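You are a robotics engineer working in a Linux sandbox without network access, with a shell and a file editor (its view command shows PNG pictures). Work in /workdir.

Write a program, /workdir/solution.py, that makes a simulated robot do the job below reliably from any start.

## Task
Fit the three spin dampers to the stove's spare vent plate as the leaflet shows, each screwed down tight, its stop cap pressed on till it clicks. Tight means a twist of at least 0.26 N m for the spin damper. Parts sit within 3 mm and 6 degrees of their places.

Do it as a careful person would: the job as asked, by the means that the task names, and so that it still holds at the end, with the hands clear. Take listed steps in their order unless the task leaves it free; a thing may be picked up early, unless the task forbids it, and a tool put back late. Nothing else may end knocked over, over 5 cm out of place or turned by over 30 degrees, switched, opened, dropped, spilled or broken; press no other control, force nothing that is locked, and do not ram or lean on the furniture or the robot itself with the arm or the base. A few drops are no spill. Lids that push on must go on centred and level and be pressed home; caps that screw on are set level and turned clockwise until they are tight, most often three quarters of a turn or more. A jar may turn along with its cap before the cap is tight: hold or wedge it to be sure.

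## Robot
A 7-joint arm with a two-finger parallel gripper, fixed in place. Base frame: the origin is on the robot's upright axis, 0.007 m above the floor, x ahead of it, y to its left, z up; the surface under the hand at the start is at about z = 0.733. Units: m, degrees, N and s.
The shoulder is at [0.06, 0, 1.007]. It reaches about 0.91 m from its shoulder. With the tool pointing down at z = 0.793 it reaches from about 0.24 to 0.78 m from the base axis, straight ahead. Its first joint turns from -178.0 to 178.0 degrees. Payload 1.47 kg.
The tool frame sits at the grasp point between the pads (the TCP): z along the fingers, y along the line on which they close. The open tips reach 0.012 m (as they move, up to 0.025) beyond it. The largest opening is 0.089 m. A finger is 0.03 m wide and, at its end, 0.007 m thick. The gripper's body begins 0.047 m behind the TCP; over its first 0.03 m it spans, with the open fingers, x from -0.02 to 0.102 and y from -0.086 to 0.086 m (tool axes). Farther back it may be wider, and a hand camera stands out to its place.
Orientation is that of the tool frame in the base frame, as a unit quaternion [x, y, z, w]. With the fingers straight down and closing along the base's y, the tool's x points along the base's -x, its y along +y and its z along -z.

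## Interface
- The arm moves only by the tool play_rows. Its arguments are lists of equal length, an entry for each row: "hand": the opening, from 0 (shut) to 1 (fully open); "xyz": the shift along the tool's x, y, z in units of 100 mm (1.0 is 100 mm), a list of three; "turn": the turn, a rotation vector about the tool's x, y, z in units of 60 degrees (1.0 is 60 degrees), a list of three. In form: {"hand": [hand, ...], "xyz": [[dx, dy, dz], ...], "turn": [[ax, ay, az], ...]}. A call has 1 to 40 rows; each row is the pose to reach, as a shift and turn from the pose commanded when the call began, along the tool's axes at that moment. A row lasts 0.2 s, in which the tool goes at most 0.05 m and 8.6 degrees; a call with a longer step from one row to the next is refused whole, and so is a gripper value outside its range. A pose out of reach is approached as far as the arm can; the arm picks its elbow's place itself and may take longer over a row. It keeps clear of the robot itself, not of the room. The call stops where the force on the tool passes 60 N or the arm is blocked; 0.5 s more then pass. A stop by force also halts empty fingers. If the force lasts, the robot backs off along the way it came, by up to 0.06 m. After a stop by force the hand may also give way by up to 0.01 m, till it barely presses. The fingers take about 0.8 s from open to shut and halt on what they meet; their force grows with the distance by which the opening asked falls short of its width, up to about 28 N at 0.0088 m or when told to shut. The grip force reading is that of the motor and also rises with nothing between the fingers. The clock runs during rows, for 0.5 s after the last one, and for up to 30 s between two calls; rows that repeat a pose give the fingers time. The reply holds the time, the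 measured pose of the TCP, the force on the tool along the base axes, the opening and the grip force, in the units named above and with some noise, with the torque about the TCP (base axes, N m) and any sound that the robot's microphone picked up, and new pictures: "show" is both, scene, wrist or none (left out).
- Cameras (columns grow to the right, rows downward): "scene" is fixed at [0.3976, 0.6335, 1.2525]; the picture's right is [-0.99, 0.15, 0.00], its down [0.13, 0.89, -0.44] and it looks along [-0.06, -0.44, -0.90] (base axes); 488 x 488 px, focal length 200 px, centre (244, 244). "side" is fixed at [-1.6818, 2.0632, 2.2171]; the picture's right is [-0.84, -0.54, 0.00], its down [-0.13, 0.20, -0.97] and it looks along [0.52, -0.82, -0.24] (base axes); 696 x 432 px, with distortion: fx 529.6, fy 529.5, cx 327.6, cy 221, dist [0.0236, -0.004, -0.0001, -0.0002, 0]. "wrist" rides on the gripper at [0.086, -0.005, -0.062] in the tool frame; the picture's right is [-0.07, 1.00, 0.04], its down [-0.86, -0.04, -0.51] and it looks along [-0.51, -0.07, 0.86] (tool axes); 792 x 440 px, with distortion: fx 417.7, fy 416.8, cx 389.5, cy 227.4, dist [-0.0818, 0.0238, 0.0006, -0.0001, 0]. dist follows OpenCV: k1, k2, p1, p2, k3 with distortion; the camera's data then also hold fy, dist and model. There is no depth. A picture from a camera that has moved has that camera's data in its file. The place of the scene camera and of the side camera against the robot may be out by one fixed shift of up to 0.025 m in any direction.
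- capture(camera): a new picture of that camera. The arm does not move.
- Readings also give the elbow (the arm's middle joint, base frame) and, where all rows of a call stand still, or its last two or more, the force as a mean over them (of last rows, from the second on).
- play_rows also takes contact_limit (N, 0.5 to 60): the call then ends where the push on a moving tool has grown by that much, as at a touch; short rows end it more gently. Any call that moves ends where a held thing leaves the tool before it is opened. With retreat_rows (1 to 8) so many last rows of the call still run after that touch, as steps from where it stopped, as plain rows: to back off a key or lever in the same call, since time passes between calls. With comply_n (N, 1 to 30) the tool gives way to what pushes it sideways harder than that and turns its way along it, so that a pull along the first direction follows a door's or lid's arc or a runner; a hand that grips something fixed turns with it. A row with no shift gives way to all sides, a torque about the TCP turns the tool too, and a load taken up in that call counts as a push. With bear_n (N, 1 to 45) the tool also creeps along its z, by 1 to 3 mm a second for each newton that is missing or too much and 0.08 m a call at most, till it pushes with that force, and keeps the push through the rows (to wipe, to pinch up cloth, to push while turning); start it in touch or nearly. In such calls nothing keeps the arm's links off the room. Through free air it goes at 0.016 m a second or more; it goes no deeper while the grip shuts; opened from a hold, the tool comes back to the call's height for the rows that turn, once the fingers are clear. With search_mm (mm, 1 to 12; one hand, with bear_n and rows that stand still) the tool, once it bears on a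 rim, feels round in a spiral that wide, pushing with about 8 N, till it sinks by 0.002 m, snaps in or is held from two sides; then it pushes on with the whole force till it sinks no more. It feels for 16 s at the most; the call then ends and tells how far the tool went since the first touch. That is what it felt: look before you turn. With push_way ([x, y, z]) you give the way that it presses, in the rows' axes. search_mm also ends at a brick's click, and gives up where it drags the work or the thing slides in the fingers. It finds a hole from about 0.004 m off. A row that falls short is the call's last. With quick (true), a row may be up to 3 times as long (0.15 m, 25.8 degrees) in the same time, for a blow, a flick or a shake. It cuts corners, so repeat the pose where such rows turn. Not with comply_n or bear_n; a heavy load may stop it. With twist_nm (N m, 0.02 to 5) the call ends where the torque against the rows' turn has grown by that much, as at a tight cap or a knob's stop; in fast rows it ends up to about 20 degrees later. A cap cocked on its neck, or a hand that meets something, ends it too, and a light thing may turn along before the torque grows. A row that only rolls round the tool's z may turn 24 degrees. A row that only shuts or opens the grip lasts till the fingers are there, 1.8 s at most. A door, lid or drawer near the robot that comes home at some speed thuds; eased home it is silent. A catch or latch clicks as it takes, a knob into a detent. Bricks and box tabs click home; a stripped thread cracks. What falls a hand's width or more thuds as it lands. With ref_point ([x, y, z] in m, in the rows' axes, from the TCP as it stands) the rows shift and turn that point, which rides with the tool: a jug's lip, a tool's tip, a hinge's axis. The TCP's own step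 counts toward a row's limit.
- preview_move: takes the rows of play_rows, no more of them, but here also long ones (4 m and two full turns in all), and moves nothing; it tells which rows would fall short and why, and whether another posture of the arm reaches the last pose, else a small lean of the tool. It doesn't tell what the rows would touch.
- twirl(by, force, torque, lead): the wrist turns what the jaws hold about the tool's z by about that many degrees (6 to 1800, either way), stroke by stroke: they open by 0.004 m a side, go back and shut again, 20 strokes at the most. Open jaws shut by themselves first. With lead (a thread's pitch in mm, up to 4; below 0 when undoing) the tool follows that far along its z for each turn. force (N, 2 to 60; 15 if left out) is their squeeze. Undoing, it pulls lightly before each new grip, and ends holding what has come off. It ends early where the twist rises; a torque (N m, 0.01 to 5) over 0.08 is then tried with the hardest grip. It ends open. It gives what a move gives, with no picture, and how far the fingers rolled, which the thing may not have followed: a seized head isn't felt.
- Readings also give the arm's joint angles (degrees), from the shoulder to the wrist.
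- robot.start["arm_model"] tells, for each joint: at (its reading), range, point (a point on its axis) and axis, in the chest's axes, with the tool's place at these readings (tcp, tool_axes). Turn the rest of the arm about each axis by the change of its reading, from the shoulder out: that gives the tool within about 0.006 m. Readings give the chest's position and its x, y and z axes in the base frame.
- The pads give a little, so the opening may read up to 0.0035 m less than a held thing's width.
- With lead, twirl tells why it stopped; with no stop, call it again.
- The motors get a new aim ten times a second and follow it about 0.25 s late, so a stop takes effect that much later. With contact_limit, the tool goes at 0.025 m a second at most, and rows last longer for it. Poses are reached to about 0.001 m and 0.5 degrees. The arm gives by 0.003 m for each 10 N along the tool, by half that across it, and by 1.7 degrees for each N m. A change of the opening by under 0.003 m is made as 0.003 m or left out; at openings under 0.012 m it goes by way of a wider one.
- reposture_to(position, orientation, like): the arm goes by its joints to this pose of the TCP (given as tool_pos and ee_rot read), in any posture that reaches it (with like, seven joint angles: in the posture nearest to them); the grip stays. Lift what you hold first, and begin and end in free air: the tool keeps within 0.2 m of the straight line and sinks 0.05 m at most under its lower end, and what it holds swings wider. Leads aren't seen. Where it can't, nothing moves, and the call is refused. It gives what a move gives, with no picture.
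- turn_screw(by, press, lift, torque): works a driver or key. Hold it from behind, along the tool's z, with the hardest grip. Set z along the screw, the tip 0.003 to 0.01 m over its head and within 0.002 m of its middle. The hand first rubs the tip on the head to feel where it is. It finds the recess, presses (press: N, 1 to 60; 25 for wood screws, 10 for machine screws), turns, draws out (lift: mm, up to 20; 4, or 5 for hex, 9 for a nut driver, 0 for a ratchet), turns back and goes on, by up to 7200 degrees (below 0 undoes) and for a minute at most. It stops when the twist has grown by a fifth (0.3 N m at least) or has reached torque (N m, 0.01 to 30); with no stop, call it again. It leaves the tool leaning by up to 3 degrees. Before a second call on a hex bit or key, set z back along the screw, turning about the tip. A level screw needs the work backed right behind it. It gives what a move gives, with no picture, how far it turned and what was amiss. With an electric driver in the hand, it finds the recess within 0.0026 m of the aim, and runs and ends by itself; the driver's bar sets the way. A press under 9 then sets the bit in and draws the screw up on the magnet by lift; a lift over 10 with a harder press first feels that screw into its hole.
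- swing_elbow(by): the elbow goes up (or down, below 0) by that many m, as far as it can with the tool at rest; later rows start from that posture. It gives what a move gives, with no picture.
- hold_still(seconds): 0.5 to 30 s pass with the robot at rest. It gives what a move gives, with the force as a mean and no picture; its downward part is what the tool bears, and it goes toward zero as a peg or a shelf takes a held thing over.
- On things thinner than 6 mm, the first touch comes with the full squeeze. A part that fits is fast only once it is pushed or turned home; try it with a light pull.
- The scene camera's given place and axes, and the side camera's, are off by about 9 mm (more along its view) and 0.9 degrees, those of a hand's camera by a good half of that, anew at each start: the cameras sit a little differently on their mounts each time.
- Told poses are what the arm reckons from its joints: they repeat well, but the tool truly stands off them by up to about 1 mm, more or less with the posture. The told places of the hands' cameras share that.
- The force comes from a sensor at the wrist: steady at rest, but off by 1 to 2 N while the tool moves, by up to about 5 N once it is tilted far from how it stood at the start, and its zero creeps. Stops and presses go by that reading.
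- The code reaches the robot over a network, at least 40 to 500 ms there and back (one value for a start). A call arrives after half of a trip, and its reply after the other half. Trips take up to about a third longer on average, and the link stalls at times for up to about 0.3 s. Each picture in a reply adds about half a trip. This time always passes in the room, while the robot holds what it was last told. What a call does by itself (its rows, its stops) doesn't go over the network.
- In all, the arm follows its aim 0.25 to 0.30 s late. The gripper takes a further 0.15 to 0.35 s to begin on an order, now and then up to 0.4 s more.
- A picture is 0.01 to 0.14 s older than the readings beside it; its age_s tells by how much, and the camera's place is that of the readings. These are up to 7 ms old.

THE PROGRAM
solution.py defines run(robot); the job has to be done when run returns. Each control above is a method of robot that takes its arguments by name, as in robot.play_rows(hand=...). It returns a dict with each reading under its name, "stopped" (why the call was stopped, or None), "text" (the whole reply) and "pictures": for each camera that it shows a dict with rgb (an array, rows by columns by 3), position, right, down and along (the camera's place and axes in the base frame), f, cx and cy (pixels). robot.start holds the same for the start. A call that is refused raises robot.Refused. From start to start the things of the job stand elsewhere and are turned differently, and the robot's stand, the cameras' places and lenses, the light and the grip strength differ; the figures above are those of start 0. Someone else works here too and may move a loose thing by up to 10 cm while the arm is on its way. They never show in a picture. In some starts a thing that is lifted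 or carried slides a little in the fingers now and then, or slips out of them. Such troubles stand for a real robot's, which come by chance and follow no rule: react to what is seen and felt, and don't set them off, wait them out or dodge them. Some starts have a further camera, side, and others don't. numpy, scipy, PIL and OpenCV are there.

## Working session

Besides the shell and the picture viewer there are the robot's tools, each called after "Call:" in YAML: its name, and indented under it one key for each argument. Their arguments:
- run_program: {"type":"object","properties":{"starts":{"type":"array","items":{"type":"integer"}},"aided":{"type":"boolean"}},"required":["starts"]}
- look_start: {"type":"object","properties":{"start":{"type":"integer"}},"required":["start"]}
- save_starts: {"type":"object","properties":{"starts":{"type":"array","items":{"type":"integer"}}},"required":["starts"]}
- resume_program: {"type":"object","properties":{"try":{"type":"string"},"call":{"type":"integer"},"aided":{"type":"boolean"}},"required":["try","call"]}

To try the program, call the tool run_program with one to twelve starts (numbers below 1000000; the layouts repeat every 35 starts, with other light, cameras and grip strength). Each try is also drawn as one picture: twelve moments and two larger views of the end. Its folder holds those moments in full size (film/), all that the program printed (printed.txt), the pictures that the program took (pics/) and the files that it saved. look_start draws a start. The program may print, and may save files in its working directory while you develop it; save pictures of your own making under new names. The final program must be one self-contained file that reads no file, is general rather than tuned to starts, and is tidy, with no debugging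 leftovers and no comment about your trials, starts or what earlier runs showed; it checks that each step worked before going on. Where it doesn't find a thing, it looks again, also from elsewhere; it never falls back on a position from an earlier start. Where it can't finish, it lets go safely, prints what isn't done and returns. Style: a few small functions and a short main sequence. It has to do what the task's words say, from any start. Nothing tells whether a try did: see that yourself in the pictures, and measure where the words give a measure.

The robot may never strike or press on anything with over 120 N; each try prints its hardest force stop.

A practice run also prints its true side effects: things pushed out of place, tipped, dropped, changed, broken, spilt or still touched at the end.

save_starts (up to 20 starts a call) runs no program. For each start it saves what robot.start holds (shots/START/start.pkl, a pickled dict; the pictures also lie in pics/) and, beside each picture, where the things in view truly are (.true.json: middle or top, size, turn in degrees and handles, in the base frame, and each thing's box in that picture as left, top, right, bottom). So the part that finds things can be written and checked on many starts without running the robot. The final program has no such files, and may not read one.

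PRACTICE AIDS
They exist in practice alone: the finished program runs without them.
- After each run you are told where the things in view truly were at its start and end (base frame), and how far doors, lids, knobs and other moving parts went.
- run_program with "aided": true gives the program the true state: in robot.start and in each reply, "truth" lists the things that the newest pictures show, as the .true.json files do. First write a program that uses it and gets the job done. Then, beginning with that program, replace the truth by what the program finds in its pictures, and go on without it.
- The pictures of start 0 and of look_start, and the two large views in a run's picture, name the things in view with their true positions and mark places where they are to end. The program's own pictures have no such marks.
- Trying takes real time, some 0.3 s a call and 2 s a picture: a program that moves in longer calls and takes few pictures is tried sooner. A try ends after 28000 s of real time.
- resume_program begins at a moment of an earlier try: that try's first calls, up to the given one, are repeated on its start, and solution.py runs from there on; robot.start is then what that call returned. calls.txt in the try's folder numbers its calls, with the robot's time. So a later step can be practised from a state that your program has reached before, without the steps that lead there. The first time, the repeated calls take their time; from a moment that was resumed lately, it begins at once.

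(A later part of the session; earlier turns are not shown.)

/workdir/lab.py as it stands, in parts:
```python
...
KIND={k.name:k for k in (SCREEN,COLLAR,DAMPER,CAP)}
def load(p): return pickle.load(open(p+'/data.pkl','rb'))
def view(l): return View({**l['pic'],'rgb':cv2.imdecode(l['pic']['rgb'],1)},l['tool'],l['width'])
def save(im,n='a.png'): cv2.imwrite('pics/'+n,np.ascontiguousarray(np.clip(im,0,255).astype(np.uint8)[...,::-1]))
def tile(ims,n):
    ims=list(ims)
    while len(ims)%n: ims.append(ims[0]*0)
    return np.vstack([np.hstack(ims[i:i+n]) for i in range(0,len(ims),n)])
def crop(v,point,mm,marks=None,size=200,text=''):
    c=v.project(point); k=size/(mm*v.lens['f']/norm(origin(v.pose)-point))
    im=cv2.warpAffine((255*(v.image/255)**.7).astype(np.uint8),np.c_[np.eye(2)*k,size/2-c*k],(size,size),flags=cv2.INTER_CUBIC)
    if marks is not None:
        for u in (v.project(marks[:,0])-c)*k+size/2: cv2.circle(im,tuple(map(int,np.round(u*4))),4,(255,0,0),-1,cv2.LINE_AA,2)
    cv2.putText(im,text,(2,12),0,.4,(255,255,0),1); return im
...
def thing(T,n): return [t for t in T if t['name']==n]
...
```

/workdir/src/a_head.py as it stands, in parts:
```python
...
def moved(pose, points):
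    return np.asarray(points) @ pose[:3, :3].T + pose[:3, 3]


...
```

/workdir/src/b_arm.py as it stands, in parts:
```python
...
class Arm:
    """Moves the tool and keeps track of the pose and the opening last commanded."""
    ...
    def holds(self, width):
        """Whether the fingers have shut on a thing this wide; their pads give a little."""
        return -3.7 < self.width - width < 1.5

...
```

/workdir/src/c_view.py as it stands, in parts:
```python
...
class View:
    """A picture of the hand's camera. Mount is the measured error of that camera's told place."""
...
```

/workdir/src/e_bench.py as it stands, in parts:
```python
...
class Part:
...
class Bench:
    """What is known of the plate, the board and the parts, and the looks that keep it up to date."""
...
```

Call:
run_program:
  starts: [1,9,33,8,15,24]
  aided: true

```text
start 1: the program ran to its end; ended at 1841 s after 932 calls; force stops 0; side effects: dp stop1 was dropped, not set down; picture: runs/017_start1/film.png
truly, at the start (base frame, m): vent plate middle [0.484, 0.387, 0.788], turned -58.0 degrees; spark screen middle [0.583, 0.146, 0.752], turned -101.0 degrees; brass collar middle [0.31, 0.441, 0.751], turned 24.0 degrees; spark screen middle [0.657, 0.226, 0.752], turned 159.0 degrees; brass collar middle [0.423, 0.29, 0.751], turned -18.0 degrees; brass collar middle [0.446, 0.253, 0.751], turned 142.0 degrees; spin damper middle [0.174, 0.485, 0.759], turned -180.0 degrees; stop cap middle [0.373, 0.376, 0.755], turned 104.0 degrees; spin damper middle [0.345, 0.566, 0.763], turned -105.0 degrees; stop cap middle [0.288, 0.316, 0.743], turned -48.0 degrees; spin damper middle [0.277, 0.65, 0.763], turned -34.0 degrees; damper parts board middle [0.466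, 0.354, 0.741], turned -49.0 degrees
truly, at the end (base frame, m): vent plate middle [0.485, 0.387, 0.788], turned -58.0 degrees; spark screen middle [0.539, 0.3, 0.777], turned -16.0 degrees; spark screen middle [0.432, 0.474, 0.777], turned 159.0 degrees; spin damper middle [0.485, 0.387, 0.794], turned -108.0 degrees; stop cap middle [0.432, 0.474, 0.829], turned -16.0 degrees; spin damper middle [0.539, 0.3, 0.794], turned 121.0 degrees; stop cap middle [0.302, 0.334, 0.743], turned 150.0 degrees; spin damper middle [0.432, 0.474, 0.794], turned 81.0 degrees; damper parts board middle [0.466, 0.354, 0.741], turned -49.0 degrees; damper leaflet middle [0.703, 0.513, 0.868], turned -56.0 degrees
truly, parts that move: brown mailer front wall turns from 90 (shut) to 0 (open) degrees: 0 at the start, 0 to 0 on the way, 0 at the end; brown mailer back wall turns from 90 (shut) to 0 (open) degrees: -0 at the start, -0 to -0 on the way, -0 at the end; brown mailer right inner wall turns from 90 (shut) to 0 (open) degrees: 0 at the start, 0 to 0 on the way, 0 at the end; brown mailer right outer wall turns from 90 (shut) to 0 (open) degrees: -0 at the start, -0 to -0 on the way, -0 at the end; brown mailer right front ear turns from 90 (shut) to 0 (open) degrees: -0 at the start, -0 to -0 on the way, -0 at the end; brown mailer left outer wall turns from 90 (shut) to 0 (open) degrees: -0 at the start, -0 to -0 on the way, -0 at the end; brown mailer left lid wing turns from 90 (shut) to 0 (open) degrees: 0 at the start, 0 to 0 on the way, 0 at the end; brown mailer left inner wall turns from 90 (shut) to 0 (open) degrees: 0 at the start, 0 to 0 on the way, 0 at the end
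Not finished: there is no room to grip a stop cap
fitted 11 ['the robot refused a move (it found', 'the robot refused a move (it found', 'the robot refused a move (it found', 'the robot refused a move (it found', 'there is no room to grip a stop ca', 'there is no room to grip a stop ca']

start 9: the program ran to its end; ended at 556 s after 326 calls; force stops 0; side effects: none; picture: runs/017_start9/film.png
truly, at the start (base frame, m): vent plate middle [0.466, 0.448, 0.785], turned -50.0 degrees; spark screen middle [0.617, 0.145, 0.749], turned -88.0 degrees; brass collar middle [0.252, 0.421, 0.737], turned 112.0 degrees; spark screen middle [0.665, 0.304, 0.749], turned 69.0 degrees; brass collar middle [0.322, 0.42, 0.749], turned 99.0 degrees; spark screen middle [0.729, 0.18, 0.738], turned 170.0 degrees; brass collar middle [0.321, 0.449, 0.749], turned 43.0 degrees; spin damper middle [0.25, 0.536, 0.76], turned 149.0 degrees; stop cap middle [0.456, 0.316, 0.752], turned 84.0 degrees; spin damper middle [0.337, 0.634, 0.76], turned -63.0 degrees; stop cap middle [0.377, 0.307, 0.74], turned 161.0 degrees; spin damper middle [0.117, 0.667, 0.756], turned -171.0 degrees; stop cap middle [0.265, 0.477, 0.752], turned -74.0 degrees; damper parts board middle [0.434, 0.446, 0.738], turned -44.0 degrees
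truly, at the end (base frame, m): vent plate middle [0.466, 0.448, 0.785], turned -50.0 degrees; spark screen middle [0.529, 0.371, 0.774], turned 9.0 degrees; brass collar middle [0.252, 0.421, 0.737], turned 112.0 degrees; spark screen middle [0.403, 0.525, 0.774], turned 61.0 degrees; spark screen middle [0.484, 0.459, 0.799], turned -67.0 degrees; brass collar middle [0.321, 0.449, 0.749], turned 43.0 degrees; spin damper middle [0.251, 0.536, 0.76], turned 149.0 degrees; spin damper middle [0.337, 0.634, 0.76], turned -63.0 degrees; spin damper middle [0.117, 0.667, 0.756], turned -171.0 degrees; stop cap middle [0.265, 0.477, 0.752], turned -74.0 degrees; damper parts board middle [0.434, 0.446, 0.738], turned -44.0 degrees; damper leaflet middle [0.592, 0.671, 0.865], turned -36.0 degrees
truly, parts that move: brown mailer right outer wall turns from 90 (shut) to 0 (open) degrees: -0 at the start, -0 to -0 on the way, -0 at the end; brown mailer front wall turns from 90 (shut) to 0 (open) degrees: 0 at the start, 0 to 0 on the way, 0 at the end; brown mailer right inner wall turns from 90 (shut) to 0 (open) degrees: 0 at the start, 0 to 0 on the way, 0 at the end; brown mailer back wall turns from 90 (shut) to 0 (open) degrees: -0 at the start, -0 to -0 on the way, -0 at the end; brown mailer left outer wall turns from 90 (shut) to 0 (open) degrees: -0 at the start, -0 to -0 on the way, -0 at the end; brown mailer lid turns from 90 (shut) to 0 (open) degrees: -0 at the start, -0 to -0 on the way, -0 at the end; brown mailer left lid wing turns from 90 (shut) to 0 (open) degrees: 0 at the start, 0 to 0 on the way, 0 at the end; brown mailer left inner wall turns from 90 (shut) to 0 (open) degrees: 0 at the start, 0 to 0 on the way, 0 at the end
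Not finished: a spark screen is not where it seemed to be
fitted 2 ['the part slipped out of the finger', 'a spark screen is not where it see', 'a spark screen is not where it see', 'a spark screen is not where it see', 'a spark screen is not where it see', 'a spark screen is not where it see']

start 33: the program ran to its end; ended at 1845 s after 918 calls; force stops 0; side effects: none; picture: runs/017_start33/film.png
truly, at the start (base frame, m): vent plate middle [0.45, 0.385, 0.806], turned -51.0 degrees; spark screen middle [0.485, 0.157, 0.766], turned 107.0 degrees; spark screen middle [0.569, 0.085, 0.766], turned -175.0 degrees; brass collar middle [0.427, 0.242, 0.766], turned -24.0 degrees; spark screen middle [0.652, 0.155, 0.766], turned 34.0 degrees; spin damper middle [0.142, 0.519, 0.778], turned 118.0 degrees; stop cap middle [0.362, 0.256, 0.77], turned 91.0 degrees; spin damper middle [0.281, 0.576, 0.778], turned 119.0 degrees; stop cap middle [0.28, 0.301, 0.759], turned 113.0 degrees; spin damper middle [0.172, 0.693, 0.773], turned 69.0 degrees; stop cap middle [0.318, 0.258, 0.758], turned 178.0 degrees; damper parts board middle [0.403, 0.359, 0.755], turned -50.0 degrees
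truly, at the end (base frame, m): vent plate middle [0.452, 0.385, 0.806], turned -51.0 degrees; spark screen middle [0.383, 0.471, 0.794], turned 59.0 degrees; spark screen middle [0.522, 0.299, 0.794], turned -82.0 degrees; spark screen middle [0.452, 0.385, 0.794], turned 134.0 degrees; spin damper middle [0.521, 0.3, 0.812], turned 90.0 degrees; stop cap middle [0.383, 0.471, 0.85], turned 30.0 degrees; spin damper middle [0.383, 0.471, 0.812], turned 52.0 degrees; stop cap middle [0.32, 0.271, 0.758], turned 145.0 degrees; spin damper middle [0.452, 0.385, 0.812], turned 12.0 degrees; stop cap middle [0.32, 0.253, 0.758], turned 170.0 degrees; damper parts board middle [0.404, 0.36, 0.755], turned -50.0 degrees
truly, parts that move: brown mailer front wall turns from 90 (shut) to 0 (open) degrees: 0 at the start, 0 to 0 on the way, 0 at the end; brown mailer left outer wall turns from 90 (shut) to 0 (open) degrees: -0 at the start, -0 to -0 on the way, -0 at the end; brown mailer left inner wall turns from 90 (shut) to 0 (open) degrees: -0 at the start, -0 to -0 on the way, -0 at the end
Not finished: no loose stop cap is to be seen
fitted 10 ['the spark screen has been moved', 'the robot refused a move (it found', 'the robot refused a move (it found', 'there is no room to grip a stop ca', 'the hand met something on its way', 'the hand met something on its way']

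start 8: the program ran to its end; ended at 638 s after 371 calls; force stops 0; side effects: dp collar0 was dropped, not set down; picture: runs/017_start8/film.png
truly, at the start (base frame, m): vent plate middle [0.472, 0.477, 0.796], turned -49.0 degrees; spark screen middle [0.563, 0.121, 0.76], turned -173.0 degrees; spark screen middle [0.481, 0.204, 0.757], turned 180.0 degrees; spark screen middle [0.651, 0.182, 0.76], turned -165.0 degrees; brass collar middle [0.41, 0.325, 0.76], turned -150.0 degrees; spin damper middle [0.146, 0.641, 0.771], turned -140.0 degrees; spin damper middle [0.338, 0.65, 0.771], turned 115.0 degrees; stop cap middle [0.391, 0.346, 0.763], turned 158.0 degrees; spin damper middle [0.184, 0.763, 0.766], turned -34.0 degrees; stop cap middle [0.401, 0.249, 0.751], turned -54.0 degrees
truly, at the end (base frame, m): vent plate middle [0.472, 0.477, 0.796], turned -49.0 degrees; brass collar middle [0.232, 0.508, 0.752], turned 5.0 degrees; spark screen middle [0.407, 0.552, 0.785], turned 156.0 degrees; spin damper middle [0.146, 0.641, 0.771], turned -140.0 degrees; spin damper middle [0.338, 0.65, 0.771], turned 115.0 degrees; spin damper middle [0.184, 0.763, 0.766], turned -34.0 degrees; damper parts board middle [0.427, 0.456, 0.749], turned -50.0 degrees; damper leaflet middle [0.568, 0.741, 0.876], turned -45.0 degrees
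Not finished: there is no room to grip a brass collar
fitted 5 ['the robot refused a move (it found', 'the robot refused a move (it found', 'there is no room to grip a brass c', 'there is no room to grip a brass c', 'there is no room to grip a brass c', 'there is no room to grip a brass c']

start 15: the program ran to its end; ended at 2135 s after 973 calls; force stops 0; side effects: none; picture: runs/017_start15/film.png
truly, at the start (base frame, m): vent plate middle [0.397, 0.433, 0.796], turned -43.0 degrees; spark screen middle [0.455, 0.156, 0.756], turned -121.0 degrees; brass collar middle [0.216, 0.398, 0.747], turned 105.0 degrees; spark screen middle [0.573, 0.266, 0.759], turned -116.0 degrees; brass collar middle [0.355, 0.265, 0.75], turned 117.0 degrees; spark screen middle [0.646, 0.209, 0.759], turned 6.0 degrees; brass collar middle [0.279, 0.348, 0.747], turned 50.0 degrees; spin damper middle [0.188, 0.527, 0.77], turned 139.0 degrees; stop cap middle [0.256, 0.378, 0.751], turned 130.0 degrees; spin damper middle [0.24, 0.645, 0.77], turned 157.0 degrees; stop cap middle [0.288, 0.415, 0.762], turned -17.0 degrees; spin damper middle [0.133, 0.624, 0.77], turned -32.0 degrees; stop cap middle [0.484, 0.246, 0.762], turned 171.0 degrees
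truly, at the end (base frame, m): vent plate middle [0.398, 0.433, 0.796], turned -43.0 degrees; spark screen middle [0.398, 0.434, 0.785], turned -173.0 degrees; spark screen middle [0.323, 0.503, 0.785], turned -131.0 degrees; spark screen middle [0.472, 0.363, 0.785], turned 121.0 degrees; spin damper middle [0.473, 0.363, 0.802], turned -71.0 degrees; stop cap middle [0.398, 0.433, 0.837], turned 68.0 degrees; spin damper middle [0.398, 0.433, 0.802], turned 150.0 degrees; spin damper middle [0.323, 0.503, 0.802], turned -20.0 degrees; stop cap middle [0.323, 0.503, 0.837], turned 132.0 degrees; damper parts board middle [0.387, 0.411, 0.748], turned -48.0 degrees; damper leaflet middle [0.593, 0.565, 0.875], turned -45.0 degrees
truly, parts that move: brown mailer front wall turns from 90 (shut) to 0 (open) degrees: 0 at the start, 0 to 0 on the way, 0 at the end; brown mailer left front ear turns from 90 (shut) to 0 (open) degrees: -0 at the start, -0 to -0 on the way, -0 at the end; brown mailer right inner wall turns from 90 (shut) to 0 (open) degrees: 0 at the start, 0 to 0 on the way, 0 at the end; brown mailer right outer wall turns from 90 (shut) to 0 (open) degrees: -0 at the start, -0 to -0 on the way, -0 at the end; brown mailer right front ear turns from 90 (shut) to 0 (open) degrees: -0 at the start, -0 to -0 on the way, -0 at the end; brown mailer left outer wall turns from 90 (shut) to 0 (open) degrees: -0 at the start, -0 to -0 on the way, -0 at the end; brown mailer left back ear turns from 90 (shut) to 0 (open) degrees: 0 at the start, 0 to 0 on the way, 0 at the end; brown mailer left inner wall turns from 90 (shut) to 0 (open) degrees: 0 at the start, 0 to 0 on the way, 0 at the end
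fitted 12 ['the robot refused a move (it found', 'the robot refused a move (it found', 'there is no room to grip a brass c', 'there is no room to grip a brass c', 'the spin damper has been moved']

start 24: the program ran to its end; ended at 1905 s after 884 calls; force stops 0; side effects: none; picture: runs/017_start24/film.png
truly, at the start (base frame, m): vent plate middle [0.546, 0.382, 0.789], turned -52.0 degrees; spark screen middle [0.591, 0.073, 0.751], turned 13.0 degrees; brass collar middle [0.345, 0.699, 0.75], turned 59.0 degrees; spark screen middle [0.674, 0.205, 0.751], turned -11.0 degrees; brass collar middle [0.475, 0.213, 0.75], turned 112.0 degrees; spark screen middle [0.747, 0.092, 0.751], turned -7.0 degrees; brass collar middle [0.454, 0.276, 0.75], turned 177.0 degrees; spin damper middle [0.294, 0.445, 0.762], turned 6.0 degrees; stop cap middle [0.454, 0.306, 0.754], turned 56.0 degrees; spin damper middle [0.412, 0.549, 0.762], turned 134.0 degrees; stop cap middle [0.502, 0.235, 0.754], turned 14.0 degrees; spin damper middle [0.278, 0.605, 0.762], turned -63.0 degrees; stop cap middle [0.489, 0.202, 0.754], turned 157.0 degrees
truly, at the end (base frame, m): vent plate middle [0.544, 0.38, 0.789], turned -52.0 degrees; spark screen middle [0.544, 0.38, 0.777], turned 125.0 degrees; spark screen middle [0.609, 0.297, 0.777], turned 120.0 degrees; spark screen middle [0.48, 0.463, 0.777], turned -38.0 degrees; spin damper middle [0.544, 0.38, 0.795], turned -88.0 degrees; stop cap middle [0.61, 0.296, 0.832], turned 146.0 degrees; spin damper middle [0.61, 0.296, 0.795], turned 82.0 degrees; stop cap middle [0.479, 0.464, 0.832], turned -53.0 degrees; spin damper middle [0.479, 0.464, 0.795], turned 136.0 degrees; stop cap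 middle [0.544, 0.38, 0.832], turned -108.0 degrees; damper parts board middle [0.504, 0.359, 0.739], turned -52.0 degrees; damper leaflet middle [0.712, 0.549, 0.866], turned -61.0 degrees
truly, parts that move: brown mailer left outer wall turns from 90 (shut) to 0 (open) degrees: -0 at the start, -0 to -0 on the way, -0 at the end; brown mailer left inner wall turns from 90 (shut) to 0 (open) degrees: -0 at the start, -0 to -0 on the way, -0 at the end; brown mailer front wall turns from 90 (shut) to 0 (open) degrees: 0 at the start, 0 to 0 on the way, 0 at the end
fitted 12 ['the part slipped out of the finger']
```

```bash
cd /workdir; python lg.py 017
```

```text
start1 729 search; 760 lean85; 770 !robot refused a move (it found no way th; 770 !robot refused a move (it found no way th; 771 thud; 790 lean85; 800 !robot refused a move (it found no way th; 800 !robot refused a move (it found no way th; 801 thud; 820 !there is no room to grip a stop cap; 841 !there is no room to grip a stop cap; 862 !there is no room to grip a stop cap; 883 !there is no room to grip a stop cap; 904 !there is no room to grip a stop cap; 925 !there is no room to grip a stop cap
start8 210 lean90; 220 !robot refused a move (it found no way th; 220 !robot refused a move (it found no way th; 221 thud; 240 !there is no room to grip a brass collar; 261 !there is no room to grip a brass collar; 282 !there is no room to grip a brass collar; 303 !there is no room to grip a brass collar; 324 !there is no room to grip a brass collar; 345 !there is no room to grip a brass collar; 366 !there is no room to grip a brass collar
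start9 120 !part slipped out of fingers; 149 !a spark screen is not where it seemed to be; 178 !a spark screen is not where it seemed to be; 207 !a spark screen is not where it seemed to be; 236 !a spark screen is not where it seemed to be; 265 !a spark screen is not where it seemed to be; 294 !a spark screen is not where it seemed to be; 323 !a spark screen is not where it seemed to be
start15 208 lean85; 218 !robot refused a move (it found no way th; 218 !robot refused a move (it found no way th; 219 thud; 238 !there is no room to grip a brass collar; 259 !there is no room to grip a brass collar; 280 lean95; 303 lean85; 508 !spin damper has been moved
start24 51 !part slipped out of fingers; 182 lean15
start33 79 !spark screen has been moved; 234 lean85; 244 !robot refused a move (it found no way th; 244 !robot refused a move (it found no way th; 245 thud; 553 lean15; 718 search; 752 !there is no room to grip a stop cap; 780 !hand met something on its way; 808 !hand met something on its way; 829 !there is no room to grip a stop cap; 857 !hand met something on its way; 878 !there is no room to grip a stop cap; 899 !there is no room to grip a stop cap
```

```bash
cd /workdir && grep -m1 -h "refused" runs/017_start1/log.txt; python lg.py 017 1 759 772; echo; python lg.py 017 15 279 330 | grep -v "repo\|agreement"
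```

```text
 770 1588   !!SETBACK set_down the robot refused a move (it found no way there; nothing moved)
759 ~ repo [287.4 315.9 868.5] j7 109 F [-0.5 0.3 -0.1] Tz -0.01 w 88.7
760 <locate cap@[288.4 316.4 742.8] t90 q0.78 err[0.4 0.4 -0.2] tt90
760 <measure cap@[288.4 316.4 742.8] t90 q0.78 err[0.4 0.4 -0.2] tt90
760 <choose_grip grip lean85 slant5 roll12 held[-14.4 -0. 21.6] open30
760 >pick grip lean85 slant5 roll12 held[-14.4 -0. 21.6] open30
761 ~ [287.5 315.8 868.5] j7 109 F [-0.3 0.5 -0.3] Tz -0.02 w 29.5
762 ~ [287.6 316.1 920.5] j7 110 F [-0.7 0.1 0.6] Tz -0.02 w 29.5
763 ~ repo [297.4 324.7 920.2] j7 12 F [-0.6 0.3 0.1] Tz -0.01 w 29.5
764 ~ [296.8 324.1 802.2] j7 10 F [-0.3 0.5 0.3] Tz 0.0 w 29.5
765 <refine [-0.5 -0.5]
765 <agreement 0.824
766 ~ {cl: 6} [296. 322.3 780.9] j7 9 F [-0.3 0.4 0.5] Tz 0.0 w 29.5
767 ~ {cl: 6} [294.5 321.8 763.2] j7 9 F [-0.3 -0.1 0.3] Tz -0.01 w 29.5
768 ~ [294.5 321.8 763.1] j7 9 F [-0.4 0. 0.2] Tz 0.0 w 15.5
769 ~ [294.2 321.7 798.2] j7 10 F [-0.2 0.3 0.4] Tz -0.01 w 15.5
769 >set_down
770 ~ [293.7 321.1 958.4] j7 12 F [-0.3 -0.2 0.3] Tz -0.01 w 15.5
770 !!SETBACK set_down the robot refused a move (it found no way there; nothing moved)
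770 >recover
770 >set_down
770 !!SETBACK set_down the robot refused a move (it found no way there; nothing moved)
771 ~ [293.9 321.4 958.2] j7 12 F [-0.5 0.2 0.2] Tz -0.01 w 27.6 heard: thud
772 ~ [293.9 321.3 958.2] j7 12 F [-0.2 -0.3 0.1] Tz -0.01 w 27.6

280 <locate collar@[357.4 264.8 749.6] t89 q0.81 err[-0.6 -0.2 -0.4] tt90
280 <measure collar@[357.4 264.8 749.6] t89 q0.81 err[-0.6 -0.2 -0.4] tt90
280 <choose_grip grip lean95 slant4 roll28 held[6.6 0. 20.6] open24
280 >pick grip lean95 slant4 roll28 held[6.6 0. 20.6] open24
281 ~ [360.1 265.8 871.7] j7 109 F [-0.2 0. 0.1] Tz 0.0 w 23.2
282 ~ [360.2 265.4 926.4] j7 109 F [-0.1 0. 0.] Tz 0.0 w 23.2
284 ~ [342.4 260.4 809.6] j7 32 F [-0.1 0.2 -0.1] Tz -0.01 w 23.2
285 <refine [0.1 0.]
286 ~ {cl: 6} [343.7 260.7 788.] j7 33 F [-0.2 0.1 -0.1] Tz 0.0 w 23.2
287 ~ {cl: 6} [345.5 261.7 770.4] j7 34 F [-0.1 0.2 0.] Tz -0.01 w 23.2
288 ~ [345.3 261.5 769.3] j7 34 F [-0.2 0.2 0.] Tz 0.0 w 15.2
289 ~ [345.1 261. 805.] j7 32 F [-0.3 0.3 -0.3] Tz -0.01 w 15.2
289 >set_down
290 ~ [344.7 260.9 927.5] j7 30 F [-0.1 0.1 -0.1] Tz 0.0 w 15.2
292 ~ [531.8 258.4 802.1] j7 0 F [-0.2 0.3 -0.1] Tz 0.0 w 15.2
293 ~ {cl: 4} [531.5 258.2 782.5] j7 0 F [-0.2 0.2 -0.1] Tz -0.01 w 15.2
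294 ~ [531.5 258.2 782.5] j7 0 F [-0.1 0.2 0.1] Tz -0.02 w 24.4
295 ~ [529.3 257.6 812.6] j7 0 F [-0.2 0.1 -0.2] Tz 0.01 w 24.4
295 >measure collar@[543.1 264.9 762.3] t90 q1.00
296 ~ [528.9 257.3 926.5] j7 0 F [-0.3 0.2 -0.3] Tz -0.01 w 24.4
298 ~ [542.7 265.1 887.5] j7 -109 F [-0.1 -0.1 0.4] Tz -0.01 w 24.4
303 <locate collar@[543.5 264.7 760.9] t90 q0.79 err[-0.5 -0.3 -0.1] tt90
303 <measure collar@[543.5 264.7 760.9] t90 q0.79 err[-0.5 -0.3 -0.1] tt90
303 <choose_grip grip lean85 slant5 roll0 held[-11.4 0. 21.4] open31
303 >pick grip lean85 slant5 roll0 held[-11.4 0. 21.4] open31
304 ~ [543. 265. 887.4] j7 110 F [-0.4 0. 0.2] Tz -0.01 w 30.4
305 ~ [542.7 264.7 927.3] j7 110 F [-0.2 0.1 0.] Tz -0.02 w 30.4
307 ~ [553.4 270.4 820.6] j7 1 F [-0.1 -0.2 -0.1] Tz 0.0 w 30.4
308 <refine [0.1 -0.1]
309 ~ {cl: 6} [551.8 269.6 799.2] j7 2 F [-0.1 -0.2 0.1] Tz -0.01 w 30.4
310 ~ {cl: 6} [550.5 269. 780.9] j7 1 F [-0.1 0. 0.3] Tz 0.0 w 30.4
311 ~ [550.6 269. 782.] j7 1 F [-0.1 0. 0.5] Tz 0.0 w 15.2
312 ~ [550.2 268.9 816.5] j7 1 F [-0.2 -0.2 0.] Tz -0.01 w 15.2
312 >set_down
313 ~ [550.5 268.5 965.3] j7 1 F [-0.1 0.1 -0.7] Tz -0.01 w 15.2
315 ~ [530. 258. 800.6] j7 -1 F [-2.4 0.8 -0.4] Tz -0.23 w 15.2
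316 ~ {cl: 4} [530.2 258. 781.] j7 -1 F [-2.6 0.7 -0.4] Tz -0.24 w 15.2
317 ~ [530.3 258. 780.9] j7 -1 F [-2.5 0.7 -0.4] Tz -0.24 w 24.4
318 ~ [507. 245.3 795.5] j7 -1 F [-2.5 0.5 -0.4] Tz -0.22 w 24.4
318 >measure collar@[543.1 264.9 764.2] t25 q1.00 err[-0.9 -0.1 3.2] tt90
319 ~ [506.8 245. 965.4] j7 -0 F [-2.6 0.8 -0.5] Tz -0.23 w 24.4
321 ~ [543. 264.5 889.2] j7 -110 F [-0.3 0. 0.] Tz 0.0 w 24.4
326 <locate collar@[542.2 264.4 758.1] t1 q0.92 err[-0.8 -0.6 -0.9] tt180
326 <measure collar@[542.2 264.4 758.1] t1 q0.92 err[-0.8 -0.6 -0.9] tt180
326 <choose_grip grip lean0 slant1 roll3 held[0. -0. 26.8] open31
326 >pick grip lean0 slant1 roll3 held[0. -0. 26.8] open31
327 ~ [543.2 264.5 889.6] j7 110 F [-0.3 0.1 0.] Tz 0.0 w 30.4
328 ~ [543. 264.9 923.3] j7 110 F [-0.3 0.1 -0.3] Tz -0.01 w 30.4
330 ~ [542.1 265.3 819.6] j7 4 F [-0.2 0.1 0.] Tz 0.0 w 30.4
```

```bash
cd /workdir && cat >> lab.py <<'E'
def pics(run,a,b):
    D=load('runs/'+run); View.mount=D['mount']; return [l for l in D['log'] if a<=l['n']<=b]
def bench_of(run,n=None):
    D=load('runs/'+run); View.mount=D['mount']; b=Bench.__new__(Bench); vars(b).update(D['bench']); b.loose=[]; b.fitted=[]; b.grip=None
    class R: start={**D['start'],'pictures':{'wrist':{**D['log'][0]['pic'],'rgb':np.zeros((440,792,3))}}}
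    b.arm=Arm(R); b.arm.free_height=b.board[2,3]+170; return b,D
E
cat > /tmp/a.py <<'E'
exec(open('lab.py').read())
ims=[crop(view(l),np.array([542.2,264.4,758.1]),32,None,250) for l in pics('017_start15',320,326)]
ims+=[crop(view(l),np.array([543.5,264.7,760.9]),32,None,250) for l in pics('017_start15',298,303)]
ims+=[crop(view(l),np.array([216,398,747.]),32,None,250) for l in pics('017_start15',130,200) if 'measure' in l['tag'] and norm(l['tool'][:2,3]-[216,398])<5]
ims+=[crop(view(l),np.array([484,459,799.]),130,None,250) for l in pics('017_start9',140,149)]
save(tile(ims,6))
print([ (t['centre'],t['tilt']) for t in thing(pics('017_start9',140,149)[0]['truth'],'spark screen')])
E
python /tmp/a.py; python lg.py 017 9 115 123; python lg.py 017 24 47 55; python lg.py 017 24 56 66 | grep screen
```

```text
[([0.529, 0.371, 0.774], 0), ([0.403, 0.525, 0.774], 0), ([0.484, 0.459, 0.799], 65)]
115 ~ {cl: 6} [728.2 181.2 760.6] j7 5 F [-0.1 0.5 0.] Tz 0.01 w 30.8
116 ~ [728.3 181.3 760.7] j7 5 F [0. 0.5 0.1] Tz 0.0 w 16.0
117 ~ [728.4 181.3 796.5] j7 5 F [-0.1 0.4 -0.2] Tz -0.01 w 16.0
117 >thread_on 2
118 ~ [727.9 181.8 915.3] j7 5 F [0.1 0.5 -0.3] Tz -0.01 w 16.0
119 ~ repo [464.6 448.5 914.7] j7 -74 F [-0.4 0.5 -0.3] Tz -0.01 w 16.0
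120 ~ [464.8 448. 869.9] j7 -74 F [0. 0.4 0.] Tz -0.01 w 0.0 stopped in row 3: the held thing left the tool
120 !!SETBACK thread_on the part slipped out of the fingers
120 >recover
121 ~ [464.9 448. 869.8] j7 -74 F [-0.1 0.4 0.5] Tz 0.0 w 28.0
122 ~ [464.7 448. 914.6] j7 -74 F [0. 0.3 0.1] Tz -0.01 w 28.0
123 ~ [464.8 448. 914.6] j7 -74 F [0. 0.5 0.2] Tz -0.01 w 88.4
123 >survey 0 0
47 ~ {cl: 6} [674.3 205.4 774.6] j7 5 F [-0.3 0.1 0.2] Tz 0.01 w 32.3
48 ~ [674.4 205.4 774.9] j7 5 F [-0.2 0. 0.4] Tz 0.01 w 16.8
49 ~ [674.2 205.8 809.8] j7 5 F [-0.3 0.1 -0.3] Tz 0.0 w 16.8
49 >thread_on 0
50 ~ [674. 205.7 915.6] j7 5 F [-0.4 0. -0.7] Tz 0.0 w 16.8
51 ~ repo [651.1 258.1 916.1] j7 14 F [-2.1 5.2 -0.4] Tz 0.01 w 0.0 stopped: the held thing left the tool
51 !!SETBACK thread_on the part slipped out of the fingers
51 >recover
52 ~ [655.5 247.4 915.8] j7 14 F [-0.2 0. 0.3] Tz 0.0 w 27.9
53 ~ [655.5 247.4 915.7] j7 14 F [-0.2 0.2 0.1] Tz 0.0 w 27.9
54 ~ [655.5 247.4 915.7] j7 14 F [-0.3 0. 0.2] Tz 0.01 w 88.4
54 >survey 0 0
55 ~ [655.4 247.9 934.2] j7 14 F [-0.2 0.2 0.3] Tz 0.0 w 88.8
65 . screen@[680.4 230.7 754.8] t5 q0.85 err[-0.6 0.7 0.8] tt5
65 . screen@[747.9 92. 750.8] t1 q0.77 err[0.9 0. -0.2] tt0
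65 . screen@[591. 73. 751.8] t1 q0.78 err[0. 0. 0.8] tt0
65 >seen_on spark screen 0
```

View /workdir/pics/a.png

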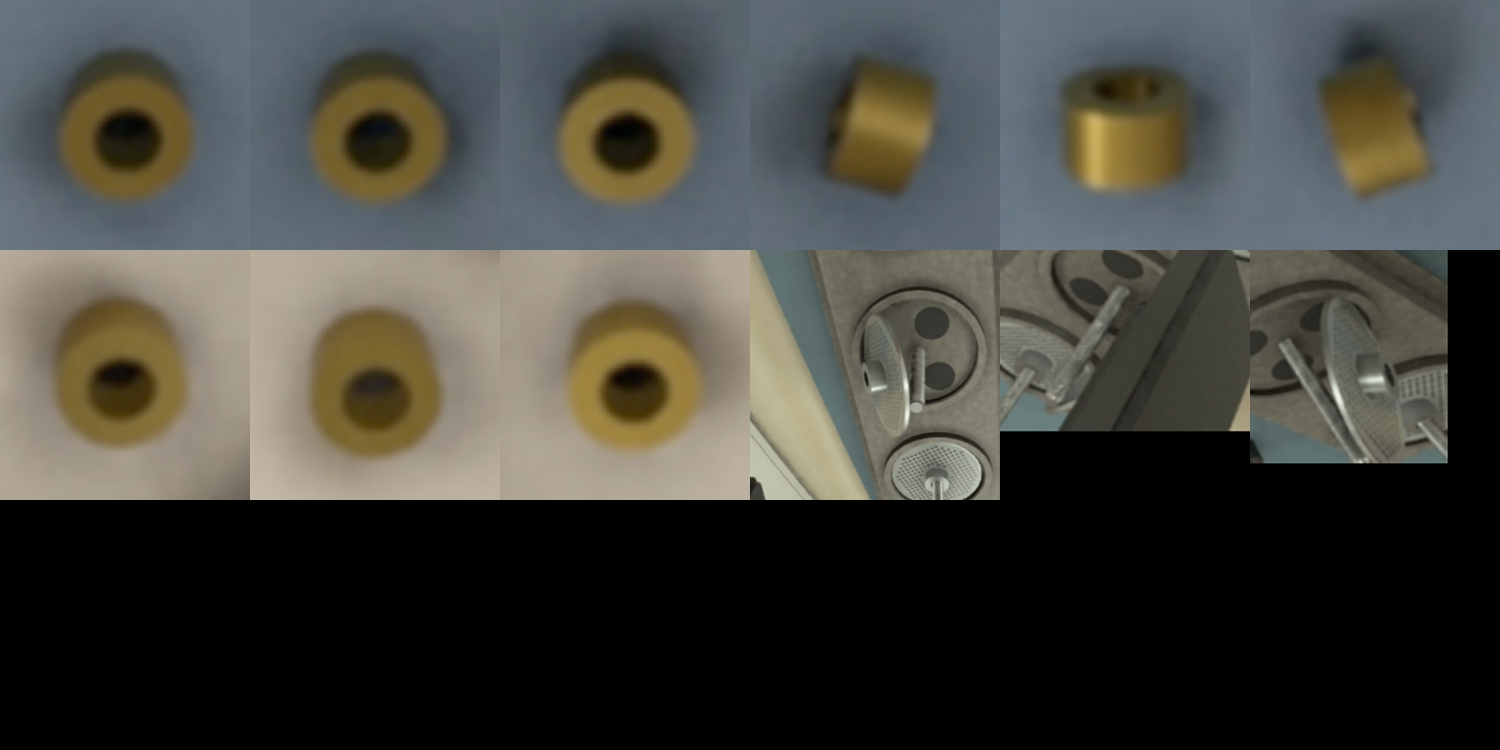

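```bash
cd /workdir
python lg.py 017 33 752 860 q | grep -v "  \.\|^[0-9]* \. \|agreement\|refine\|follow\|survey\|recover" | cut -c1-140; python lg.py 017 1 812 820 q | grep "<measure"; python lg.py 017 8 232 240 q | grep "<measure";  python lg.py 017 15 230 260 q | grep "<measure"
cat > /tmp/a.py <<'E'
exec(open('lab.py').read())
ims=[]
for run,a,b in (('017_start33',745,752),('017_start33',822,829),('017_start1',813,820),('017_start8',233,240)):
    for l in pics(run,a,b)[-3:]: ims.append(crop(view(l),moved(l['tool'],[0,0,125]),90,None,250,run[4:]))
save(tile(ims,6))
E
python /tmp/a.py
```

```text
752 <locate cap@[320.5 271. 758.2] t90 q0.64 err[0.5 -0. 0.2] tt90
752 <measure cap@[320.5 271. 758.2] t90 q0.64 err[0.5 -0. 0.2] tt90
752 !!SETBACK choose_grip there is no room to grip a stop cap
766 plate [452.3 385. 788.3] s 1.047 mount [2.3 0.9 -9.9] [([0.452, 0.385, 0.806], -51.0)]
766 >measure cap@[326.4 268.5 760.1] t3 q0.56 err[6.4 -2.5 2.1] tt90
773 <locate cap@[319.8 253.3 758.6] t1 q0.74 err[-0.2 0.3 0.6] tt0
773 <measure cap@[319.8 253.3 758.6] t1 q0.74 err[-0.2 0.3 0.6] tt0
773 <choose_grip grip lean0 slant1 roll1 held[0. -0. 29.4] open31
773 >pick grip lean0 slant1 roll1 held[0. -0. 29.4] open31
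780 ~ {cl: 6} [319.4 252.9 789.2] j7 0 F [-0.7 0. 1.5] Tz 0.0 w 31.3 stopped in row 6: FORCE
780 !!SETBACK pick the hand met something on its way
794 plate [452.3 385. 788.3] s 1.047 mount [2.3 0.9 -9.9] [([0.452, 0.385, 0.806], -51.0)]
794 >measure cap@[327.3 267.7 761.] t1 q0.55 err[7.3 -3.3 3.] tt90
801 <locate cap@[319.7 253.3 758.4] t1 q0.71 err[-0.3 0.3 0.4] tt0
801 <measure cap@[319.7 253.3 758.4] t1 q0.71 err[-0.3 0.3 0.4] tt0
801 <choose_grip grip lean0 slant1 roll2 held[0. -0. 29.4] open31
801 >pick grip lean0 slant1 roll2 held[0. -0. 29.4] open31
808 ~ {cl: 6} [319.4 253.2 789.2] j7 1 F [-0.9 -0.1 2.2] Tz -0.01 w 31.3 stopped in row 6: FORCE
808 !!SETBACK pick the hand met something on its way
822 plate [452.3 385. 788.3] s 1.047 mount [2.3 0.9 -9.9] [([0.452, 0.385, 0.806], -51.0)]
822 >measure cap@[320.9 271.7 760.6] t88 q0.65 err[0.9 0.7 2.6] tt90
829 <locate cap@[320.6 271.1 758.4] t90 q0.63 err[0.6 0.1 0.4] tt90
829 <measure cap@[320.6 271.1 758.4] t90 q0.63 err[0.6 0.1 0.4] tt90
829 !!SETBACK choose_grip there is no room to grip a stop cap
843 plate [452.3 385. 788.3] s 1.047 mount [2.3 0.9 -9.9] [([0.452, 0.385, 0.806], -51.0)]
843 >measure cap@[328.7 266.2 766.6] t14 q0.57 err[8.7 -4.8 8.6] tt90
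850 <locate cap@[319.8 253.3 758.9] t1 q0.71 err[-0.2 0.3 0.9] tt0
850 <measure cap@[319.8 253.3 758.9] t1 q0.71 err[-0.2 0.3 0.9] tt0
850 <choose_grip grip lean0 slant1 roll7 held[0. -0. 29.4] open31
850 >pick grip lean0 slant1 roll7 held[0. -0. 29.4] open31
857 ~ {cl: 6} [320. 252.5 790.5] j7 6 F [-0.2 0. 1.1] Tz -0.01 w 30.9 stopped in row 7: FORCE
857 !!SETBACK pick the hand met something on its way
820 <measure cap@[302. 334.7 742.8] t91 q0.74 err[-0. 0.7 -0.2] tt90
240 <measure collar@[232.6 507.8 751.3] t48 q0.77 err[0.6 -0.2 -0.7] tt132
238 <measure collar@[357.3 265. 750.] t91 q0.78 err[-0.7 -0. -0.] tt90
259 <measure collar@[357.3 264.9 750.1] t89 q0.79 err[-0.7 -0.1 0.1] tt90
```

View /workdir/pics/a.png

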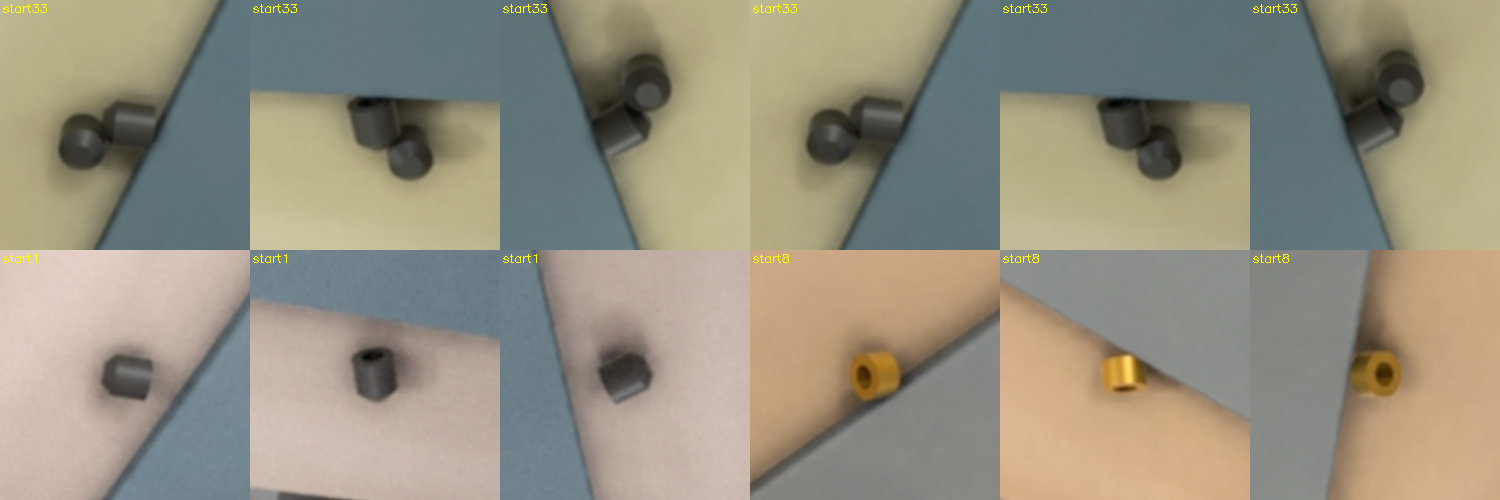

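```bash
cd /workdir
cat > t_held.py <<'E'
import sys
exec(open('lab.py').read())
for p in sorted(glob.glob('runs/%s_*'%sys.argv[1])):
    D=load(p); o=[]
    for l in D['log']:
        if 'thread_on' in l['tag']:
            k=KIND[l['held'][0]]; m=Part(k,l['tool']@l['held'][1],0).middle
            T=[t for t in thing(l['truth'],k.name) if norm(np.multiply(t['centre'],1000)-m)<20]
            if not T: o.append('%d?'%l['n']); continue
            e=l['tool'][:3,:3].T@(np.multiply(T[0]['centre'],1000)-m)
            if norm(e[:2])>1.3 or abs(e[2])>2 or T[0]['tilt']%180>1: o.append('%d %s %s t%d'%(l['n'],k.name[-6:],e,T[0]['tilt']))
    print(p[9:],'; '.join(o))
E
python t_held.py '01[67]'; python lg.py 017 1 725 733; python lg.py 017 33 714 722
```

```text
start2 
start26 187 collar [ 1.3 -0.6  0.9] t0; 1072 op cap [ 1.4 -0.5 -0.4] t0
start1 
start15 339 collar [ 0.4 -0.6 -0.9] t179
start24 
start33 
start8 189 collar [ 1.3 -0.1 -1.1] t0
start9 53 screen [ 1.7 -0.7  1.1] t0
725 ~ repo [538.7 300.2 916.] j7 -75 F [-0.5 -0.1 0.2] Tz 0.0 w 15.5
726 ~ [538.7 299.6 872.9] j7 -75 F [-0.6 -0.1 0.1] Tz 0.0 w 15.5
727 <refine [-1. 0.4 0.1]
727 <agreement 0.615
727 <follow_plate 1.161
728 ~ {cl: 4} [539.2 300.1 858.] j7 -75 F [-0.7 0.2 0.3] Tz 0.0 w 15.5 stopped in row 13: FORCE
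729 ~ {'bear_n': 6, 'search_mm': 4} [538.4 300.1 851.1] j7 -75 F [-0.9 0.7 1.] Tz 0.0 w 15.5 the tool went since the first touch: [-0.0007, -0.0001, -0.007] stopped in row 4:
730 ~ [538.9 300.9 850.6] j7 -75 F [-0.2 0. 0.3] Tz 0.0 w 24.5
731 ~ [538.9 300.1 881.6] j7 -75 F [-0.8 0.2 0.3] Tz -0.01 w 24.5
731 >seen_on stop cap 1
732 ~ [538.4 299.8 916.7] j7 -75 F [-0.7 0.2 0.2] Tz -0.01 w 24.5
733 ~ repo [538.9 299.9 955.] j7 -110 F [-0.5 0. -0.1] Tz -0.01 w 24.5
714 ~ repo [383.3 470.4 930.6] j7 75 F [-0.3 0.2 0.1] Tz -0.02 w 16.8
715 ~ [383.6 470.3 895.4] j7 75 F [-0.2 -0.1 0.4] Tz -0.01 w 16.8
716 <refine [0.1 0.3 0.3]
716 <agreement 0.637
716 <follow_plate 0.908
717 ~ {cl: 4} [383.4 470.3 879.5] j7 75 F [-0.6 0. 0.6] Tz 0.0 w 16.8 stopped in row 13: FORCE
718 ~ {'bear_n': 6, 'search_mm': 4} [383.1 470.6 872.2] j7 75 F [-0.3 0.1 0.7] Tz -0.02 w 16.8 the tool went since the first touch: [-0.0003, 0.0001, -0.0074] stopped in row 
719 ~ [383.1 470.6 872.1] j7 75 F [-0.1 0.2 0.4] Tz -0.02 w 25.6
720 ~ [383.4 470.9 902.] j7 75 F [-0.2 0. 0.2] Tz -0.02 w 25.6
720 >seen_on stop cap 0
721 ~ [382.8 470.2 930.9] j7 75 F [-0.3 0.2 0.2] Tz -0.02 w 25.6
722 ~ repo [383.9 470.4 975.6] j7 -109 F [-0.3 0.1 0.2] Tz -0.02 w 25.6
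```

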